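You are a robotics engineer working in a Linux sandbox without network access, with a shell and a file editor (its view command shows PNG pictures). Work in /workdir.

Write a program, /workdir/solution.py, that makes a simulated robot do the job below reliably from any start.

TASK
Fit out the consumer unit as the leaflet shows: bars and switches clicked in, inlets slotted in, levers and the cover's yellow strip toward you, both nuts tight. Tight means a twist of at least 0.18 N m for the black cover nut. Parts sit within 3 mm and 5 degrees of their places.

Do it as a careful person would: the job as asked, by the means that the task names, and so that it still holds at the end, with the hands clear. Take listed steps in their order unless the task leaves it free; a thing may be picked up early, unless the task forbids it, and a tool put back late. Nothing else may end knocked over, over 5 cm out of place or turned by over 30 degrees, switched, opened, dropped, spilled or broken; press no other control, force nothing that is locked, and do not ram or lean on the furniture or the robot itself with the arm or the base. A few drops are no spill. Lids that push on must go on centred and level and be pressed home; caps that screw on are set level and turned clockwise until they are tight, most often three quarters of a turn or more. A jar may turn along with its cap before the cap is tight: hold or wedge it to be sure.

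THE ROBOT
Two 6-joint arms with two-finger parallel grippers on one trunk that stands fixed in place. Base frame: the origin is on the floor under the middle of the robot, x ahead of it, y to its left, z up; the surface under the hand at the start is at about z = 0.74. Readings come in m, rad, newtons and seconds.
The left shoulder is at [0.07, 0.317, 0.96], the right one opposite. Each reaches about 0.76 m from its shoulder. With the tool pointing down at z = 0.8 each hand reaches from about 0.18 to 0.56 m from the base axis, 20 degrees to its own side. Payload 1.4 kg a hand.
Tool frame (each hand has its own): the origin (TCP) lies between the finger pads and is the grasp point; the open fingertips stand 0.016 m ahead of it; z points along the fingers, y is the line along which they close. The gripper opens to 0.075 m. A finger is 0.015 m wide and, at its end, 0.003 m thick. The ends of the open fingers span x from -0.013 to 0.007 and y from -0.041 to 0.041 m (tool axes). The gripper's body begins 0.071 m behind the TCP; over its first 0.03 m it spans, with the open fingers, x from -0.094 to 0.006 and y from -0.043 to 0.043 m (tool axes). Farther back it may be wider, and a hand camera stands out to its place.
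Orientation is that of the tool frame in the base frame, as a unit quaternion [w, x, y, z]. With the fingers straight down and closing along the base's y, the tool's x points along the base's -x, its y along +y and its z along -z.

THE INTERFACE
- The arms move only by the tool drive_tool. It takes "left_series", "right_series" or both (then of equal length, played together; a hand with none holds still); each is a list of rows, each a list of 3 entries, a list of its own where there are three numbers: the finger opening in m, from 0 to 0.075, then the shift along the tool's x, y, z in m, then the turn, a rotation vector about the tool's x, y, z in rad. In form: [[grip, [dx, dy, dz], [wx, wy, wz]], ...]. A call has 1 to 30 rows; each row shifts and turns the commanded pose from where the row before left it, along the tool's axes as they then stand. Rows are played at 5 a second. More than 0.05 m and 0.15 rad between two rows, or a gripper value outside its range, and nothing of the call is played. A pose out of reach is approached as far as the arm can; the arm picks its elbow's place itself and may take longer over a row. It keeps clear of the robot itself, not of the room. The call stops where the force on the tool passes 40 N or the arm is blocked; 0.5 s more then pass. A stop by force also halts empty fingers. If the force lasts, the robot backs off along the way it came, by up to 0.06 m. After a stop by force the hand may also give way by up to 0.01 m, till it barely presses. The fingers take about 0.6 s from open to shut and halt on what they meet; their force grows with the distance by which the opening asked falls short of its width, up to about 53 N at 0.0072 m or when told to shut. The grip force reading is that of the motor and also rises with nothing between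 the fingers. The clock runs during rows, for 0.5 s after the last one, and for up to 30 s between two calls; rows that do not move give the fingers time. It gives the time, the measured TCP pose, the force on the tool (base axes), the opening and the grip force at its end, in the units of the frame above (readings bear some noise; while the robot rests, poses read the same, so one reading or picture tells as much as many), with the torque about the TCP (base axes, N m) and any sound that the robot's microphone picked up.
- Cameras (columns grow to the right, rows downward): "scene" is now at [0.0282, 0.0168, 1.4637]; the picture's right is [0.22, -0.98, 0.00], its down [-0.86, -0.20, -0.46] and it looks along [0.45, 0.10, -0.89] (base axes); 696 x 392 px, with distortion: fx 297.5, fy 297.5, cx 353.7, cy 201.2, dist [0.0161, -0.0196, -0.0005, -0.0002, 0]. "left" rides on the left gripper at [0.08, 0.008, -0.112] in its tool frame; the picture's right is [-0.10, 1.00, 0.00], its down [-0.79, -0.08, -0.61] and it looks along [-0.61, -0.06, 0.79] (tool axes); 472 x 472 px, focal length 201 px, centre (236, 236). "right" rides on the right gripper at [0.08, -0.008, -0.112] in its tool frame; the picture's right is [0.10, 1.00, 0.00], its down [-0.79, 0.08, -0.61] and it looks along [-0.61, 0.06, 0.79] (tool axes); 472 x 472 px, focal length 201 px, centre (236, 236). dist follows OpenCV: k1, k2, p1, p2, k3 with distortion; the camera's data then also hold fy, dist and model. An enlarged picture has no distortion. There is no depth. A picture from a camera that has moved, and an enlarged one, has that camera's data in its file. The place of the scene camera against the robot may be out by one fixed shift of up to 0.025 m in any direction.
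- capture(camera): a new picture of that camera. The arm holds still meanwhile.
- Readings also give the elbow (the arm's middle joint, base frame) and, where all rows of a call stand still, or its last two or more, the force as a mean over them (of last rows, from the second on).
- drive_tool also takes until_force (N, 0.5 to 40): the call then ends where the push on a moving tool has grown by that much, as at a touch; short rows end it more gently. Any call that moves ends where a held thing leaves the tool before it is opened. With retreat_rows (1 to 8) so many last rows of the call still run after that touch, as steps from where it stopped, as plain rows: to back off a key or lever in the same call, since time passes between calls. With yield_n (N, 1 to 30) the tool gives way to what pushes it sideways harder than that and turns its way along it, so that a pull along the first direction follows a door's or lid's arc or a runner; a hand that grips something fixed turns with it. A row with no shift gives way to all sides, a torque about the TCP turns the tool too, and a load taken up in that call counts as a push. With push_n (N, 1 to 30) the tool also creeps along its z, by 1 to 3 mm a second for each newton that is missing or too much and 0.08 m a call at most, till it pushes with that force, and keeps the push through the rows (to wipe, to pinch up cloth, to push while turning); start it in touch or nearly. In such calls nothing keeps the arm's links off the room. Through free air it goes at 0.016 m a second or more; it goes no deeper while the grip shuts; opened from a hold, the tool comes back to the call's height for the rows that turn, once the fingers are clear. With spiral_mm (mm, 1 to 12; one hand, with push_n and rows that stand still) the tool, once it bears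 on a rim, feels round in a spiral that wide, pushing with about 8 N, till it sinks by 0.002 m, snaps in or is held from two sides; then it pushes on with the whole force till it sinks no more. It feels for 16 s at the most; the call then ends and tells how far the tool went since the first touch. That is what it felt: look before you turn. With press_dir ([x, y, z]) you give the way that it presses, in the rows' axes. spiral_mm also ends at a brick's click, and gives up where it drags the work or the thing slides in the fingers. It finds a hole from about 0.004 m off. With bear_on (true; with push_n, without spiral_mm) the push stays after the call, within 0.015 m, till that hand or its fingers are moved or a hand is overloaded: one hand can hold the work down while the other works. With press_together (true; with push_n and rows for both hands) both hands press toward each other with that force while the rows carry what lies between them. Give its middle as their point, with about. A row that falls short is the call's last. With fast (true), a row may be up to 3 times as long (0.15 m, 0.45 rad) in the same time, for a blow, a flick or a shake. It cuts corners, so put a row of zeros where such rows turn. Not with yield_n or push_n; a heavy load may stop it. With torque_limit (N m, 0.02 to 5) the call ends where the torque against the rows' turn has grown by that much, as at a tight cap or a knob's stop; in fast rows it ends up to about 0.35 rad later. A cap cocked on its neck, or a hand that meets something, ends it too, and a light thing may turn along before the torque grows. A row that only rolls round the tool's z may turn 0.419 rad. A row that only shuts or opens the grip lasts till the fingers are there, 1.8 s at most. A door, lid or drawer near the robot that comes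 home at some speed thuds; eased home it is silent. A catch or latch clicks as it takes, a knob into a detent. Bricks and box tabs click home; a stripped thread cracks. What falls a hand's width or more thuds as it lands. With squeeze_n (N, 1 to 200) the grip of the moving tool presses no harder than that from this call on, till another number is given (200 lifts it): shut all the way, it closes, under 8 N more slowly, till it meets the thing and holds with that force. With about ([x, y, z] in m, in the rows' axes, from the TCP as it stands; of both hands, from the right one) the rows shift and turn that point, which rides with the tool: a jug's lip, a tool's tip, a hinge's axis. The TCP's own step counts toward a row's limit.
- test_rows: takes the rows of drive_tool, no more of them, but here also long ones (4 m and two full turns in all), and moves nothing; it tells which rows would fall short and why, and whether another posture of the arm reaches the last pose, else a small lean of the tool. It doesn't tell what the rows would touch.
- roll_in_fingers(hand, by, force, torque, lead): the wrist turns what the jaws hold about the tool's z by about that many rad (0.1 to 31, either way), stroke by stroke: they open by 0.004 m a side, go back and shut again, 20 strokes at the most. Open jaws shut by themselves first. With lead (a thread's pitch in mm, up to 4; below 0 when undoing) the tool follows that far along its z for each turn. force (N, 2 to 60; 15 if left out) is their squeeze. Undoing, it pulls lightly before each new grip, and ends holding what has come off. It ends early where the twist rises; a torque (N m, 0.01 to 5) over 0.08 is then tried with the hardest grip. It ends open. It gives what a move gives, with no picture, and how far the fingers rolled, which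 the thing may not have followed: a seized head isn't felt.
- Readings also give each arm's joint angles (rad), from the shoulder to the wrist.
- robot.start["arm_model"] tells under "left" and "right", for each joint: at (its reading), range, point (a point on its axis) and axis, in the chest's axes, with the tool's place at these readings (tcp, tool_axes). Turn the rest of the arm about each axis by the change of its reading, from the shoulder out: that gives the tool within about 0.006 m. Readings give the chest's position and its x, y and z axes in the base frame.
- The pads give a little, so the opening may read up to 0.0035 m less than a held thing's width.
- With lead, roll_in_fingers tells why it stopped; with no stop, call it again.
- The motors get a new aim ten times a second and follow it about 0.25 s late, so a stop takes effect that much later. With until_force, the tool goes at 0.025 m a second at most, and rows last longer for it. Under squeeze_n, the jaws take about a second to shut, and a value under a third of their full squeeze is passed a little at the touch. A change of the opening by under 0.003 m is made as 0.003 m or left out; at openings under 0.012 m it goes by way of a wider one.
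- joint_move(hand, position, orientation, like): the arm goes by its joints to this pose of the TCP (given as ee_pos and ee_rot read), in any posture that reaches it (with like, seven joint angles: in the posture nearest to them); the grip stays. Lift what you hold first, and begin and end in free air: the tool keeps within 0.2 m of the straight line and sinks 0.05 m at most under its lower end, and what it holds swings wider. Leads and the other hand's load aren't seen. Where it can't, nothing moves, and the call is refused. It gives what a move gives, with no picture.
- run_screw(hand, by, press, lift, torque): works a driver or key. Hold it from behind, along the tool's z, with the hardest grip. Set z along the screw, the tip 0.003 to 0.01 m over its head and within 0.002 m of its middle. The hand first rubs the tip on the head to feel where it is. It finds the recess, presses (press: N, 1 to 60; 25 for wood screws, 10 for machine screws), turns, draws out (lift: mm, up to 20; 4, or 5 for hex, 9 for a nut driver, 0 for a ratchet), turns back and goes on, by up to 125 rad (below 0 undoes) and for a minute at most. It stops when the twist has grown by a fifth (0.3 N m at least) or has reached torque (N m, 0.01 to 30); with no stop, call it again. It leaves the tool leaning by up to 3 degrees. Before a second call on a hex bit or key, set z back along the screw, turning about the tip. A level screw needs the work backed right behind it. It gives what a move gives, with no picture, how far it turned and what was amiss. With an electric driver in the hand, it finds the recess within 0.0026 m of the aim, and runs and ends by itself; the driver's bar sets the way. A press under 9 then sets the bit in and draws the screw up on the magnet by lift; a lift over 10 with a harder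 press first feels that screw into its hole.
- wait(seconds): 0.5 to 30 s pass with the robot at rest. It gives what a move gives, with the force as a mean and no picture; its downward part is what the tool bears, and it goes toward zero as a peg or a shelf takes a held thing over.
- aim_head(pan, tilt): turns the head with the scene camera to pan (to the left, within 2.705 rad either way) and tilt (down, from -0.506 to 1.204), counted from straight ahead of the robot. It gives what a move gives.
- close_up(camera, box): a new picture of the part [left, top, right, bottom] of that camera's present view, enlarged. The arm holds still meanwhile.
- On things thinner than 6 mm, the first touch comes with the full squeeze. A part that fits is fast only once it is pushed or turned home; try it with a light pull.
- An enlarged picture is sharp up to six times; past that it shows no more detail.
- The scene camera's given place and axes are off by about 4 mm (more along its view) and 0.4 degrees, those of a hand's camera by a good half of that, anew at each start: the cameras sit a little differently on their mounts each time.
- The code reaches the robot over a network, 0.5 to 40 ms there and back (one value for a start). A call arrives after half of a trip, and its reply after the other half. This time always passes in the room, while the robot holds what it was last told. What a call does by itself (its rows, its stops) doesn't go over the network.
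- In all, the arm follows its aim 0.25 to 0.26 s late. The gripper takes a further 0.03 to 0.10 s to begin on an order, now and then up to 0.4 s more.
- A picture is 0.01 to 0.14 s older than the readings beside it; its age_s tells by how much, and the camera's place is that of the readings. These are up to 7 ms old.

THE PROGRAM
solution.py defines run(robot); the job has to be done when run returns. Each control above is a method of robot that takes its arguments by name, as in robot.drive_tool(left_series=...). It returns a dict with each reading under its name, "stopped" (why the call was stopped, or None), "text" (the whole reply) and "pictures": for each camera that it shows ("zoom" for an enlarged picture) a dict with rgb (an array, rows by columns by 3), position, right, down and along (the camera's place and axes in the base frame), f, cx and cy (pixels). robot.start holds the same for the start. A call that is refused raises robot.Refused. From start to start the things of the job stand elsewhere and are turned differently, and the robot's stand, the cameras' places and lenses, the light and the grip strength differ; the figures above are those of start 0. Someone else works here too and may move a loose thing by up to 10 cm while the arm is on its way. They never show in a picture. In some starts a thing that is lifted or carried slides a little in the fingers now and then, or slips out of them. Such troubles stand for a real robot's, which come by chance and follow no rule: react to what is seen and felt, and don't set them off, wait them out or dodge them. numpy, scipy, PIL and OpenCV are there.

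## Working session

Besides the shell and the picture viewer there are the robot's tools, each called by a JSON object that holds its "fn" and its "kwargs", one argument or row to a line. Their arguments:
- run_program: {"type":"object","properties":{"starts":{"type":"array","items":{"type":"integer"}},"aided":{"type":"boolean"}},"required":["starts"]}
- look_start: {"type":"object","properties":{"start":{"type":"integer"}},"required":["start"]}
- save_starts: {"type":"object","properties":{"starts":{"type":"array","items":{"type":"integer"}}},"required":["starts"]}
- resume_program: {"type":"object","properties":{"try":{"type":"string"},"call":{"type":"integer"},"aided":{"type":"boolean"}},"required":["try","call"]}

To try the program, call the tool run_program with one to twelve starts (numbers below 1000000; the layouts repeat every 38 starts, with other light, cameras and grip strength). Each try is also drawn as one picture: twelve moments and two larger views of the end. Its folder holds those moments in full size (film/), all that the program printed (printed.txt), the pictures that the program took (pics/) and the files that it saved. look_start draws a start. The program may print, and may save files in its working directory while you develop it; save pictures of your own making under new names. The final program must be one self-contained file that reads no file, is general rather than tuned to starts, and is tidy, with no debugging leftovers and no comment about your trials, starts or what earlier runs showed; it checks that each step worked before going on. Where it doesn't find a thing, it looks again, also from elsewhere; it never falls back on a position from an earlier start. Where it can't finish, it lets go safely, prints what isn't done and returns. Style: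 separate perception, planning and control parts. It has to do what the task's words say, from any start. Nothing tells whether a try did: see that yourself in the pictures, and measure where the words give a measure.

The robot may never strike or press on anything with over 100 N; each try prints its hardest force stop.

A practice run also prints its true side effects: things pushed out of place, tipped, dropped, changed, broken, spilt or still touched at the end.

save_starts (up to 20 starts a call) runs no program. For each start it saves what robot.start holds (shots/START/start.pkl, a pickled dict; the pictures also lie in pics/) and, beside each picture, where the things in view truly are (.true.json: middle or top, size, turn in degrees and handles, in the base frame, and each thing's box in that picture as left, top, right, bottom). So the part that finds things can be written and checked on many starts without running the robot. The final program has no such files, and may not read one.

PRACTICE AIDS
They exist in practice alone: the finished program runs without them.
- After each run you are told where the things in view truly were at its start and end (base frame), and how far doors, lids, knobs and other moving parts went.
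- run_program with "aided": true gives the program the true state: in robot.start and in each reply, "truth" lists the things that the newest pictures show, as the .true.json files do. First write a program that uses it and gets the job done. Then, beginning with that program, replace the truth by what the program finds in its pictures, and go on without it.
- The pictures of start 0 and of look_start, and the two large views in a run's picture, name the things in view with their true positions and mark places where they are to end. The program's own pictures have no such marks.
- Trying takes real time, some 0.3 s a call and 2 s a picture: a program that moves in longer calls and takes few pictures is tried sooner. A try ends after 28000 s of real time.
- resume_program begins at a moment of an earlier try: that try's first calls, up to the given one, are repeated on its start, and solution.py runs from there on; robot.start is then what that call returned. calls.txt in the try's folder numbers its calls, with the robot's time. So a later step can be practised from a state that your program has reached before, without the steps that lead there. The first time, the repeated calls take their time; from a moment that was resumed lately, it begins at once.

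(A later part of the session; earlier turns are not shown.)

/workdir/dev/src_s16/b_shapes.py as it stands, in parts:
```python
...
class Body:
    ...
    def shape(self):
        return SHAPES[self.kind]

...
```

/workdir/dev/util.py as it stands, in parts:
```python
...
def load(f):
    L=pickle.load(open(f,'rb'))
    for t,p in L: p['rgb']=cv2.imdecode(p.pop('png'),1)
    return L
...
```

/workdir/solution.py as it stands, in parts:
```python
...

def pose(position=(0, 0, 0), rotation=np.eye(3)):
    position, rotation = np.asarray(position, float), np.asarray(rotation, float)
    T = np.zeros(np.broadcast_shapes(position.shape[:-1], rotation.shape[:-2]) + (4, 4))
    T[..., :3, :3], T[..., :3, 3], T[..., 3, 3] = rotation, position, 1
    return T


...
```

View /tmp/chk/open.png

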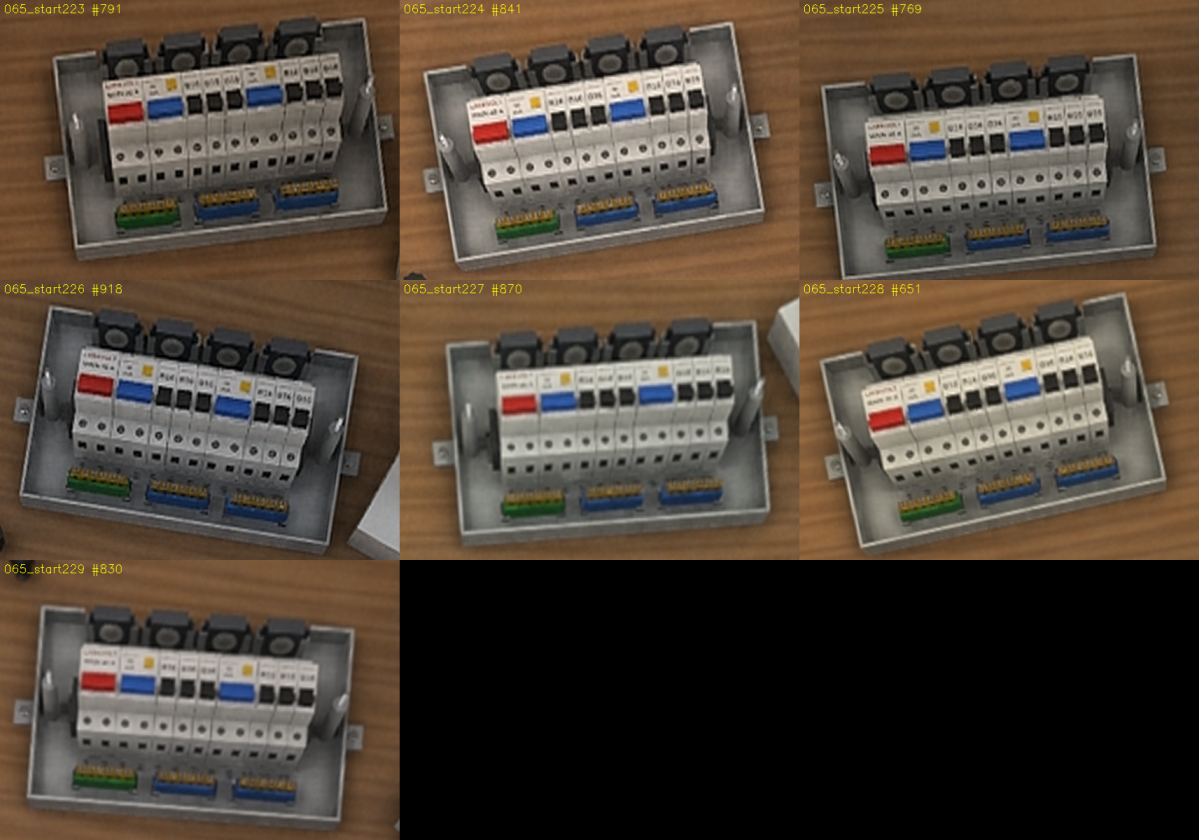

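{"fn": "run_program", "kwargs": {
  "starts": [231,232,233,234,235,236,237,238]
}}

```text
start 231: the program ran to its end; ended at 1875 s after 1009 calls; force stops 0; side effects: none; picture: runs/066_start231/film.png
truly, at the start (base frame, m): cable inlet middle [0.658, 0.02, 0.758], turned -162.0 degrees; cable inlet middle [0.385, -0.044, 0.758], turned 57.0 degrees; cable inlet middle [0.357, -0.29, 0.758], turned -167.0 degrees; white front cover middle [0.585, -0.404, 0.763], turned -169.0 degrees; red main switch middle [0.65, 0.397, 0.758], turned -110.0 degrees; blue earth leakage switch middle [0.364, 0.096, 0.758], turned 97.0 degrees; narrow circuit breaker middle [0.589, 0.177, 0.776], turned -91.0 degrees; narrow circuit breaker middle [0.441, 0.424, 0.776], turned -57.0 degrees; narrow circuit breaker middle [0.347, 0.275, 0.776], turned -111.0 degrees; blue earth leakage switch middle [0.659, 0.273, 0.776], turned -94.0 degrees; narrow circuit breaker middle [0.478, 0.301, 0.776], turned -107.0 degrees; narrow circuit breaker middle [0.484, 0.222, 0.776], turned -87.0 degrees; narrow circuit breaker middle [0.485, 0.179, 0.776], turned -80.0 degrees; green earth bar middle [0.385, 0.184, 0.746], turned 93.0 degrees; blue neutral bar middle [0.313, 0.381, 0.746], turned -147.0 degrees; blue neutral bar middle [0.338, -0.226, 0.746], turned 170.0 degrees
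truly, at the end (base frame, m): cable inlet middle [0.622, -0.103, 0.762], turned 96.0 degrees; cable inlet middle [0.605, 0.064, 0.762], turned 96.0 degrees; white front cover middle [0.534, -0.027, 0.785], turned -84.0 degrees; red main switch middle [0.524, 0.063, 0.783], turned -84.0 degrees; blue earth leakage switch middle [0.528, 0.027, 0.783], turned -84.0 degrees; narrow circuit breaker middle [0.544, -0.127, 0.783], turned -84.0 degrees; narrow circuit breaker middle [0.531, -0.001, 0.783], turned -84.0 degrees; narrow circuit breaker middle [0.535, -0.037, 0.783], turned -84.0 degrees; blue earth leakage switch middle [0.537, -0.064, 0.783], turned -84.0 degrees; narrow circuit breaker middle [0.54, -0.091, 0.782], turned -84.0 degrees; narrow circuit breaker middle [0.542, -0.109, 0.783], turned -85.0 degrees; narrow circuit breaker middle [0.533, -0.019, 0.783], turned -84.0 degrees; green earth bar middle [0.46, 0.045, 0.756], turned -84.0 degrees; blue neutral bar middle [0.468, -0.035, 0.756], turned 96.0 degrees; black cover nut middle [0.548, -0.165, 0.809], turned 144.0 degrees; black cover nut middle [0.519, 0.11, 0.809], turned -72.0 degrees
The consumer unit is fitted out.

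start 232: the program ran to its end; ended at 1960 s after 1101 calls; force stops 0; side effects: none; picture: runs/066_start232/film.png
truly, at the start (base frame, m): cable inlet middle [0.379, -0.09, 0.758], turned -175.0 degrees; cable inlet middle [0.408, -0.17, 0.758], turned 154.0 degrees; cable inlet middle [0.358, 0.011, 0.758], turned 33.0 degrees; cable inlet middle [0.359, 0.173, 0.758], turned 36.0 degrees; white front cover middle [0.568, -0.348, 0.763], turned 29.0 degrees; red main switch middle [0.401, 0.539, 0.758], turned 12.0 degrees; blue earth leakage switch middle [0.612, 0.46, 0.758], turned 97.0 degrees; narrow circuit breaker middle [0.612, 0.226, 0.776], turned -69.0 degrees; narrow circuit breaker middle [0.379, 0.419, 0.776], turned -80.0 degrees; narrow circuit breaker middle [0.396, 0.374, 0.776], turned -78.0 degrees; blue earth leakage switch middle [0.607, 0.292, 0.776], turned -82.0 degrees; narrow circuit breaker middle [0.521, 0.387, 0.776], turned -81.0 degrees; narrow circuit breaker middle [0.489, 0.314, 0.776], turned -89.0 degrees; narrow circuit breaker middle [0.479, 0.256, 0.776], turned -102.0 degrees; green earth bar middle [0.638, 0.379, 0.746], turned 22.0 degrees; blue neutral bar middle [0.319, 0.48, 0.746], turned 61.0 degrees
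truly, at the end (base frame, m): white front cover middle [0.538, 0.019, 0.785], turned -85.0 degrees; red main switch middle [0.53, 0.11, 0.783], turned -85.0 degrees; blue earth leakage switch middle [0.541, -0.017, 0.782], turned -85.0 degrees; narrow circuit breaker middle [0.545, -0.062, 0.783], turned -85.0 degrees; narrow circuit breaker middle [0.547, -0.08, 0.783], turned -85.0 degrees; narrow circuit breaker middle [0.536, 0.047, 0.783], turned -85.0 degrees; blue earth leakage switch middle [0.533, 0.074, 0.783], turned -85.0 degrees; narrow circuit breaker middle [0.544, -0.044, 0.783], turned -86.0 degrees; narrow circuit breaker middle [0.537, 0.028, 0.783], turned -84.0 degrees; narrow circuit breaker middle [0.539, 0.01, 0.783], turned -85.0 degrees; green earth bar middle [0.465, 0.093, 0.756], turned 95.0 degrees; black cover nut middle [0.526, 0.157, 0.809], turned 41.0 degrees; black cover nut middle [0.55, -0.118, 0.809], turned 63.0 degrees
Setback at the earth bar (part 1): the leakage switch is no longer where it was.
Setback at the neutral bar (part 3): the left arm fell short: stopped in row 25 (left hand): the held thing left the tool; the commanded pose is now the measured one.
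Setback at the breaker (part 14): the right arm fell short: stopped in row 1 (right hand): the held thing left the tool; the commanded pose is now the measured one.
The consumer unit is fitted out.

start 233: the program ran to its end; ended at 1821 s after 986 calls; force stops 0; side effects: none; picture: runs/066_start233/film.png
truly, at the start (base frame, m): cable inlet middle [0.296, 0.21, 0.758], turned -30.0 degrees; cable inlet middle [0.306, -0.163, 0.758], turned -93.0 degrees; cable inlet middle [0.306, -0.013, 0.758], turned -144.0 degrees; cable inlet middle [0.388, -0.207, 0.758], turned -79.0 degrees; white front cover middle [0.449, -0.471, 0.763], turned 180.0 degrees; red main switch middle [0.6, 0.217, 0.758], turned 53.0 degrees; blue earth leakage switch middle [0.588, 0.411, 0.758], turned 81.0 degrees; narrow circuit breaker middle [0.645, 0.062, 0.776], turned -50.0 degrees; narrow circuit breaker middle [0.427, 0.368, 0.776], turned -61.0 degrees; narrow circuit breaker middle [0.414, 0.274, 0.776], turned -89.0 degrees; blue earth leakage switch middle [0.735, 0.183, 0.758], turned -41.0 degrees; narrow circuit breaker middle [0.352, 0.15, 0.776], turned -75.0 degrees; narrow circuit breaker middle [0.447, 0.197, 0.776], turned -89.0 degrees; narrow circuit breaker middle [0.323, 0.077, 0.776], turned -79.0 degrees; green earth bar middle [0.298, 0.35, 0.746], turned 163.0 degrees; blue neutral bar middle [0.506, 0.122, 0.746], turned 161.0 degrees
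truly, at the end (base frame, m): cable inlet middle [0.573, -0.18, 0.762], turned -89.0 degrees; cable inlet middle [0.573, -0.068, 0.762], turned -89.0 degrees; cable inlet middle [0.572, -0.012, 0.762], turned 91.0 degrees; cable inlet middle [0.573, -0.124, 0.762], turned -90.0 degrees; white front cover middle [0.493, -0.097, 0.785], turned -90.0 degrees; red main switch middle [0.492, -0.006, 0.783], turned -90.0 degrees; blue earth leakage switch middle [0.492, -0.042, 0.783], turned -89.0 degrees; narrow circuit breaker middle [0.493, -0.197, 0.783], turned -90.0 degrees; narrow circuit breaker middle [0.493, -0.16, 0.783], turned -90.0 degrees; narrow circuit breaker middle [0.493, -0.106, 0.783], turned -90.0 degrees; blue earth leakage switch middle [0.493, -0.133, 0.783], turned -90.0 degrees; narrow circuit breaker middle [0.492, -0.088, 0.783], turned -90.0 degrees; narrow circuit breaker middle [0.493, -0.179, 0.783], turned -90.0 degrees; narrow circuit breaker middle [0.492, -0.069, 0.783], turned -89.0 degrees; green earth bar middle [0.426, -0.017, 0.756], turned -90.0 degrees; blue neutral bar middle [0.427, -0.177, 0.756], turned 90.0 degrees
The consumer unit is fitted out.

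start 234: the program ran to its end; ended at 1718 s after 971 calls; force stops 0; side effects: none; picture: runs/066_start234/film.png
truly, at the start (base frame, m): cable inlet middle [0.267, 0.005, 0.758], turned -141.0 degrees; cable inlet middle [0.21, 0.071, 0.758], turned 76.0 degrees; cable inlet middle [0.314, -0.076, 0.758], turned 45.0 degrees; cable inlet middle [0.407, -0.273, 0.758], turned -155.0 degrees; white front cover middle [0.436, -0.52, 0.763], turned -158.0 degrees; red main switch middle [0.526, 0.439, 0.758], turned 118.0 degrees; blue earth leakage switch middle [0.457, 0.263, 0.758], turned 172.0 degrees; narrow circuit breaker middle [0.51, 0.105, 0.776], turned -87.0 degrees; narrow circuit breaker middle [0.385, 0.345, 0.776], turned -76.0 degrees; narrow circuit breaker middle [0.298, 0.263, 0.776], turned -81.0 degrees; blue earth leakage switch middle [0.64, 0.223, 0.758], turned 172.0 degrees; narrow circuit breaker middle [0.288, 0.143, 0.776], turned -111.0 degrees; narrow circuit breaker middle [0.327, 0.209, 0.776], turned -75.0 degrees; narrow circuit breaker middle [0.469, 0.16, 0.776], turned -76.0 degrees; green earth bar middle [0.198, 0.208, 0.746], turned 69.0 degrees; blue neutral bar middle [0.214, 0.317, 0.746], turned 100.0 degrees
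truly, at the end (base frame, m): cable inlet middle [0.511, -0.006, 0.762], turned -88.0 degrees; cable inlet middle [0.518, -0.173, 0.762], turned -88.0 degrees; cable inlet middle [0.513, -0.061, 0.762], turned 92.0 degrees; cable inlet middle [0.515, -0.117, 0.762], turned -88.0 degrees; white front cover middle [0.435, -0.093, 0.785], turned -88.0 degrees; red main switch middle [0.431, -0.002, 0.783], turned -87.0 degrees; blue earth leakage switch middle [0.436, -0.129, 0.783], turned -88.0 degrees; narrow circuit breaker middle [0.438, -0.193, 0.783], turned -88.0 degrees; narrow circuit breaker middle [0.437, -0.156, 0.783], turned -88.0 degrees; narrow circuit breaker middle [0.433, -0.065, 0.783], turned -88.0 degrees; blue earth leakage switch middle [0.432, -0.038, 0.782], turned -88.0 degrees; narrow circuit breaker middle [0.434, -0.083, 0.783], turned -88.0 degrees; narrow circuit breaker middle [0.435, -0.102, 0.783], turned -88.0 degrees; narrow circuit breaker middle [0.438, -0.174, 0.783], turned -88.0 degrees; black cover nut middle [0.429, 0.045, 0.809], turned -49.0 degrees; black cover nut middle [0.44, -0.23, 0.809], turned 4.0 degrees
Setback at the main switch (part 8): the main switch is no longer where it was.
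The consumer unit is fitted out.

start 235: the program ran to its end; ended at 1896 s after 1050 calls; force stops 0; side effects: none; picture: runs/066_start235/film.png
truly, at the start (base frame, m): cable inlet middle [0.37, 0.173, 0.758], turned -17.0 degrees; cable inlet middle [0.387, -0.015, 0.758], turned 37.0 degrees; cable inlet middle [0.447, -0.209, 0.758], turned 34.0 degrees; cable inlet middle [0.357, -0.144, 0.758], turned -119.0 degrees; white front cover middle [0.612, -0.332, 0.763], turned 18.0 degrees; red main switch middle [0.486, 0.4, 0.758], turned 176.0 degrees; blue earth leakage switch middle [0.631, 0.362, 0.758], turned -13.0 degrees; narrow circuit breaker middle [0.58, 0.25, 0.776], turned -72.0 degrees; narrow circuit breaker middle [0.392, 0.404, 0.776], turned -83.0 degrees; narrow circuit breaker middle [0.295, 0.352, 0.776], turned -96.0 degrees; blue earth leakage switch middle [0.365, 0.089, 0.758], turned 174.0 degrees; narrow circuit breaker middle [0.4, 0.299, 0.776], turned -67.0 degrees; narrow circuit breaker middle [0.401, 0.235, 0.776], turned -87.0 degrees; narrow circuit breaker middle [0.462, 0.192, 0.776], turned -79.0 degrees; green earth bar middle [0.282, 0.255, 0.752], turned -76.0 degrees; blue neutral bar middle [0.316, 0.281, 0.746], turned -60.0 degrees
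truly, at the end (base frame, m): cable inlet middle [0.631, -0.061, 0.762], turned -77.0 degrees; cable inlet middle [0.592, 0.102, 0.762], turned 104.0 degrees; cable inlet middle [0.606, 0.048, 0.762], turned -76.0 degrees; white front cover middle [0.535, 0.001, 0.785], turned -76.0 degrees; red main switch middle [0.513, 0.09, 0.783], turned -77.0 degrees; blue earth leakage switch middle [0.543, -0.034, 0.783], turned -76.0 degrees; narrow circuit breaker middle [0.558, -0.096, 0.783], turned -76.0 degrees; narrow circuit breaker middle [0.553, -0.078, 0.783], turned -76.0 degrees; narrow circuit breaker middle [0.549, -0.06, 0.783], turned -76.0 degrees; blue earth leakage switch middle [0.521, 0.055, 0.783], turned -76.0 degrees; narrow circuit breaker middle [0.528, 0.028, 0.783], turned -76.0 degrees; narrow circuit breaker middle [0.536, -0.007, 0.783], turned -76.0 degrees; narrow circuit breaker middle [0.532, 0.011, 0.783], turned -76.0 degrees; blue neutral bar middle [0.47, -0.014, 0.756], turned -76.0 degrees; black cover nut middle [0.502, 0.136, 0.809], turned 62.0 degrees; black cover nut middle [0.567, -0.132, 0.809], turned -66.0 degrees
The consumer unit is fitted out.

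start 236: the program ran to its end; ended at 1971 s after 1163 calls; force stops 0; side effects: none; picture: runs/066_start236/film.png
truly, at the start (base frame, m): cable inlet middle [0.299, -0.151, 0.758], turned 155.0 degrees; cable inlet middle [0.236, -0.233, 0.758], turned 21.0 degrees; cable inlet middle [0.323, -0.297, 0.758], turned 65.0 degrees; cable inlet middle [0.379, -0.357, 0.758], turned 148.0 degrees; white front cover middle [0.343, -0.521, 0.763], turned -22.0 degrees; red main switch middle [0.715, 0.201, 0.758], turned 22.0 degrees; blue earth leakage switch middle [0.738, 0.314, 0.758], turned -108.0 degrees; narrow circuit breaker middle [0.662, 0.03, 0.776], turned -108.0 degrees; narrow circuit breaker middle [0.535, 0.303, 0.776], turned -102.0 degrees; narrow circuit breaker middle [0.517, 0.251, 0.776], turned -102.0 degrees; blue earth leakage switch middle [0.634, -0.026, 0.758], turned 23.0 degrees; narrow circuit breaker middle [0.503, 0.165, 0.776], turned -95.0 degrees; narrow circuit breaker middle [0.482, 0.126, 0.776], turned -109.0 degrees; narrow circuit breaker middle [0.351, 0.081, 0.776], turned -128.0 degrees; green earth bar middle [0.449, 0.347, 0.746], turned -148.0 degrees; blue neutral bar middle [0.418, 0.234, 0.746], turned -98.0 degrees
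truly, at the end (base frame, m): cable inlet middle [0.521, -0.256, 0.762], turned 76.0 degrees; cable inlet middle [0.535, -0.202, 0.762], turned -105.0 degrees; cable inlet middle [0.548, -0.147, 0.762], turned 76.0 degrees; white front cover middle [0.464, -0.155, 0.785], turned -104.0 degrees; red main switch middle [0.486, -0.067, 0.783], turned -104.0 degrees; blue earth leakage switch middle [0.477, -0.102, 0.783], turned -104.0 degrees; narrow circuit breaker middle [0.448, -0.217, 0.783], turned -104.0 degrees; narrow circuit breaker middle [0.439, -0.252, 0.783], turned -105.0 degrees; narrow circuit breaker middle [0.462, -0.164, 0.783], turned -104.0 degrees; blue earth leakage switch middle [0.455, -0.19, 0.783], turned -104.0 degrees; narrow circuit breaker middle [0.444, -0.235, 0.783], turned -105.0 degrees; narrow circuit breaker middle [0.466, -0.146, 0.783], turned -104.0 degrees; narrow circuit breaker middle [0.47, -0.129, 0.783], turned -104.0 degrees; green earth bar middle [0.419, -0.061, 0.756], turned 76.0 degrees; blue neutral bar middle [0.4, -0.139, 0.756], turned -104.0 degrees; blue neutral bar middle [0.38, -0.217, 0.756], turned 76.0 degrees
Setback at the main switch (part 8): the left arm fell short: stopped in row 7 (left hand): the held thing left the tool; the commanded pose is now the measured one.
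Setback at the leakage switch (part 9): the fingers did not get round the leakage switch.
Setback at the leakage switch (part 13): the leakage switch does not go into its place.
Setback at the nut (part 18): the fingers did not close on the nut.
The consumer unit is fitted out.

start 237: the program ran to its end; ended at 1781 s after 996 calls; force stops 0; side effects: none; picture: runs/066_start237/film.png
truly, at the start (base frame, m): cable inlet middle [0.339, 0.07, 0.758], turned -3.0 degrees; cable inlet middle [0.315, -0.083, 0.758], turned 133.0 degrees; cable inlet middle [0.393, -0.165, 0.758], turned -13.0 degrees; cable inlet middle [0.36, -0.087, 0.758], turned -81.0 degrees; white front cover middle [0.546, -0.371, 0.763], turned 34.0 degrees; red main switch middle [0.302, 0.516, 0.758], turned 113.0 degrees; blue earth leakage switch middle [0.597, 0.468, 0.758], turned 33.0 degrees; narrow circuit breaker middle [0.643, 0.149, 0.776], turned -48.0 degrees; narrow circuit breaker middle [0.423, 0.47, 0.776], turned -82.0 degrees; narrow circuit breaker middle [0.512, 0.279, 0.776], turned -62.0 degrees; blue earth leakage switch middle [0.27, 0.298, 0.758], turned 97.0 degrees; narrow circuit breaker middle [0.4, 0.332, 0.776], turned -76.0 degrees; narrow circuit breaker middle [0.4, 0.273, 0.776], turned -85.0 degrees; narrow circuit breaker middle [0.468, 0.214, 0.776], turned -95.0 degrees; green earth bar middle [0.268, 0.183, 0.746], turned 158.0 degrees; blue neutral bar middle [0.338, 0.003, 0.746], turned -11.0 degrees
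truly, at the end (base frame, m): cable inlet middle [0.566, 0.053, 0.762], turned 100.0 degrees; cable inlet middle [0.557, 0.108, 0.762], turned 100.0 degrees; cable inlet middle [0.575, -0.002, 0.762], turned -80.0 degrees; cable inlet middle [0.586, -0.057, 0.762], turned -80.0 degrees; white front cover middle [0.493, 0.011, 0.785], turned -80.0 degrees; red main switch middle [0.477, 0.102, 0.783], turned -81.0 degrees; blue earth leakage switch middle [0.498, -0.024, 0.783], turned -80.0 degrees; narrow circuit breaker middle [0.509, -0.086, 0.783], turned -81.0 degrees; narrow circuit breaker middle [0.506, -0.069, 0.783], turned -81.0 degrees; narrow circuit breaker middle [0.494, 0.003, 0.783], turned -80.0 degrees; blue earth leakage switch middle [0.483, 0.066, 0.783], turned -81.0 degrees; narrow circuit breaker middle [0.491, 0.021, 0.783], turned -81.0 degrees; narrow circuit breaker middle [0.488, 0.039, 0.783], turned -80.0 degrees; narrow circuit breaker middle [0.503, -0.051, 0.783], turned -80.0 degrees; green earth bar middle [0.414, 0.08, 0.756], turned 100.0 degrees; blue neutral bar middle [0.427, 0.001, 0.756], turned 100.0 degrees
The consumer unit is fitted out.

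start 238: the program ran to its end; ended at 1916 s after 1052 calls; force stops 0; side effects: none; picture: runs/066_start238/film.png
truly, at the start (base frame, m): cable inlet middle [0.294, -0.107, 0.758], turned 34.0 degrees; cable inlet middle [0.373, -0.043, 0.758], turned 118.0 degrees; cable inlet middle [0.316, -0.017, 0.758], turned 149.0 degrees; cable inlet middle [0.302, -0.219, 0.758], turned 36.0 degrees; white front cover middle [0.429, -0.47, 0.763], turned 132.0 degrees; red main switch middle [0.697, 0.389, 0.758], turned -174.0 degrees; blue earth leakage switch middle [0.731, 0.24, 0.758], turned 45.0 degrees; narrow circuit breaker middle [0.581, 0.176, 0.776], turned -73.0 degrees; narrow circuit breaker middle [0.581, 0.36, 0.776], turned -69.0 degrees; narrow circuit breaker middle [0.538, 0.299, 0.776], turned -109.0 degrees; blue earth leakage switch middle [0.355, 0.214, 0.758], turned -180.0 degrees; narrow circuit breaker middle [0.574, 0.24, 0.776], turned -107.0 degrees; narrow circuit breaker middle [0.466, 0.208, 0.776], turned -78.0 degrees; narrow circuit breaker middle [0.473, 0.151, 0.776], turned -107.0 degrees; green earth bar middle [0.432, 0.42, 0.746], turned 53.0 degrees; blue neutral bar middle [0.365, 0.12, 0.746], turned -14.0 degrees
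truly, at the end (base frame, m): cable inlet middle [0.558, -0.161, 0.762], turned -97.0 degrees; cable inlet middle [0.572, -0.051, 0.762], turned 83.0 degrees; cable inlet middle [0.579, 0.005, 0.762], turned -97.0 degrees; cable inlet middle [0.565, -0.106, 0.762], turned -97.0 degrees; white front cover middle [0.49, -0.067, 0.785], turned -97.0 degrees; red main switch middle [0.5, 0.022, 0.783], turned -97.0 degrees; blue earth leakage switch middle [0.485, -0.104, 0.782], turned -97.0 degrees; narrow circuit breaker middle [0.477, -0.168, 0.783], turned -98.0 degrees; narrow circuit breaker middle [0.481, -0.132, 0.783], turned -97.0 degrees; narrow circuit breaker middle [0.488, -0.077, 0.783], turned -97.0 degrees; blue earth leakage switch middle [0.496, -0.014, 0.783], turned -97.0 degrees; narrow circuit breaker middle [0.479, -0.15, 0.783], turned -98.0 degrees; narrow circuit breaker middle [0.492, -0.041, 0.783], turned -97.0 degrees; narrow circuit breaker middle [0.49, -0.059, 0.783], turned -97.0 degrees; black cover nut middle [0.472, -0.205, 0.809], turned -39.0 degrees; black cover nut middle [0.506, 0.069, 0.809], turned 104.0 degrees
Setback at the neutral bar (part 3): the neutral bar is not where it should be.
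The consumer unit is fitted out.
```

```bash
cd /workdir/runs; python3 ../dev/open_unit.py 066_start231:0.534:-0.027 066_start232:0.538:0.019 066_start233:0.493:-0.097 066_start234:0.435:-0.093 066_start235:0.535:0.001 066_start236:0.464:-0.155 066_start237:0.493:0.011 066_start238:0.49:-0.067; python3 -c "
import cv2; im=cv2.imread('/tmp/chk/open.png'); cv2.imwrite('/tmp/chk/open.png',cv2.resize(im,None,fx=.7,fy=.7,interpolation=cv2.INTER_AREA))
im=cv2.imread('066_start236/film.png'); print(im.shape); cv2.imwrite('/tmp/m.png',im[im.shape[0]//2:])"; ls 066_start236/film
```

```text
(1000, 1280, 3)
00_0s.png
01_51s.png
02_114s.png
03_195s.png
04_314s.png
05_490s.png
06_683s.png
07_898s.png
08_1105s.png
09_1359s.png
10_1677s.png
11_1971s.png
```

View /tmp/chk/open.png

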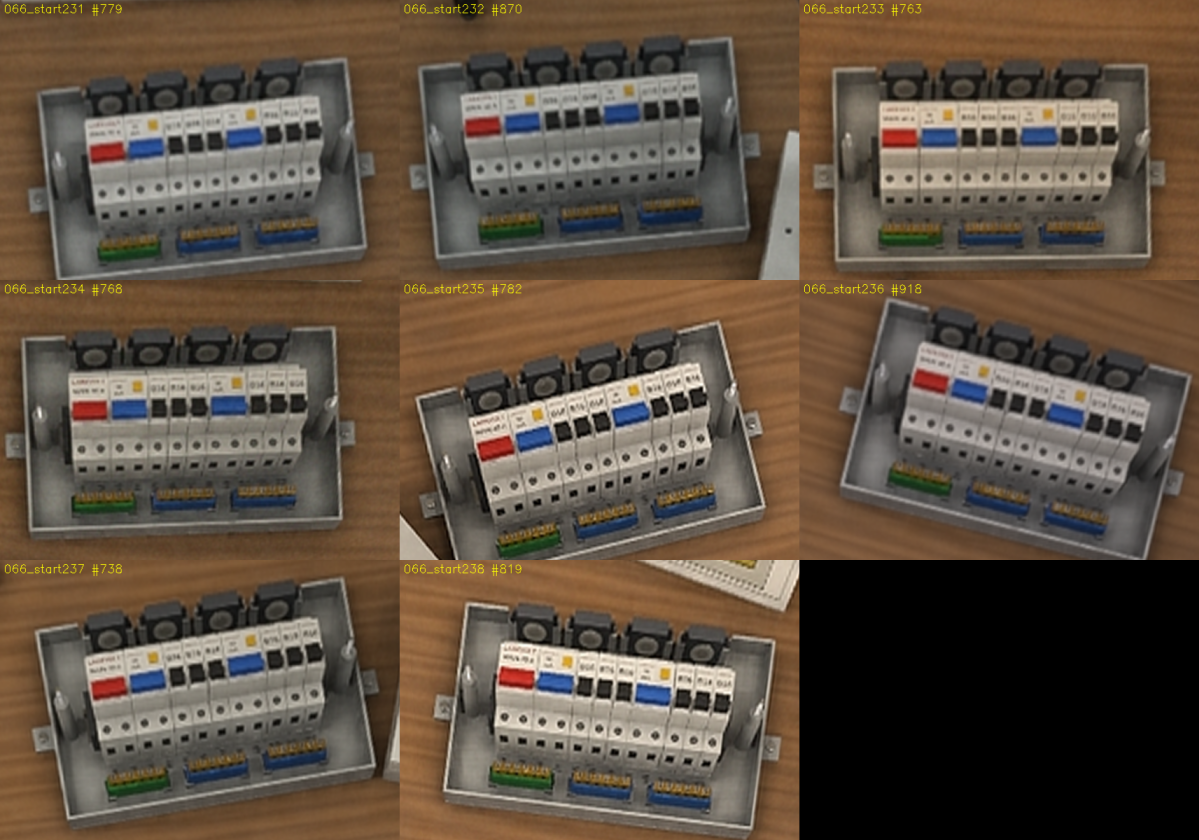

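View /tmp/m.png

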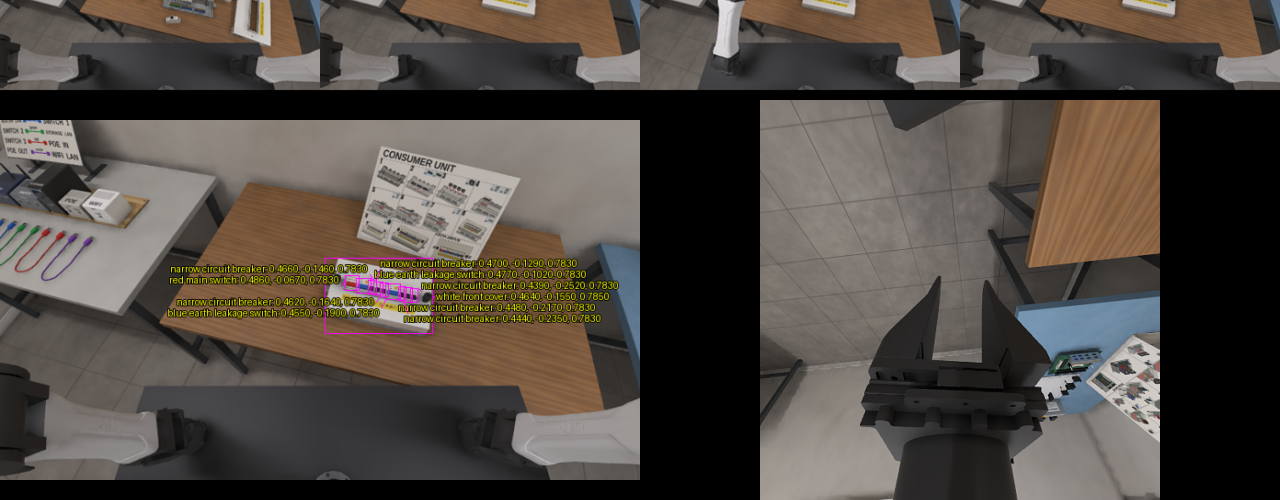

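```bash
cd /workdir/runs; python3 - <<'E'
import glob,json,cv2,numpy as np
n=lambda f:int(f.split('/')[-1].split('_')[0])
out=[]
for s in (215,217,220,225,227,228,229,233,236,237):
    fs=sorted(glob.glob('06[256]_start%d/pics/*_zoom.json'%s),key=n); G=[]
    for f in fs:
        p=np.array(json.load(open(f))['position'])
        if p[2]>1.3: continue
        if G and np.linalg.norm(p-G[-1][-1][1])<0.012: G[-1].append((f,p))
        else: G.append([(f,p)])
    for g in [g for g in G if len(g)>=7][-2:]:
        im=cv2.imread(g[-1][0][:-4]+'png'); h,w=im.shape[:2]
        im=cv2.resize(im[int(.52*h):int(.92*h),int(.3*w):int(.7*w)][::-1,::-1],(200,200),interpolation=cv2.INTER_AREA)
        im=(255*(im/255)**0.7).astype(np.uint8); cv2.putText(im,'%d #%d'%(s,n(g[-1][0])),(4,194),0,.45,(0,0,255),1); out.append(im)
while len(out)%8: out.append(0*out[0])
cv2.imwrite('/tmp/m.png',np.vstack([np.hstack(out[k:k+8]) for k in range(0,len(out),8)]))
E
cat 062*/printed.txt 065*/printed.txt 066*/printed.txt | grep Setback | sed 's/Setback at the [a-z ]*(part [0-9]*): //; s/.*left the tool.*/SLIP/; s/.*does not go into.*/NOT IN/; s/the fingers did not.*/MISSED GRASP/; s/.*is no longer where.*\|.*is not where.*/NOT THERE/' | sort | uniq -c | sort -rn; grep -l "left the tool" 06[256]*/printed.txt | wc -l; grep -l "is fitted out" 06[256]*/printed.txt | wc -l; md5sum ../solution.py 066_start238/solution.py; ls ..
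```

```text
     18 SLIP
     17 no leakage switch is within reach.
      5 NOT THERE
      4 NOT IN
      4 MISSED GRASP
      1 the left hand's camera does not show the things where they should be.
      1 the breaker has not stayed in its place.
11
23
f5767fc583596708e0c5fc2a841dc2db  ../solution.py
f5767fc583596708e0c5fc2a841dc2db  066_start238/solution.py
data
dev
pics
runs
shots
solution.py
start0
```

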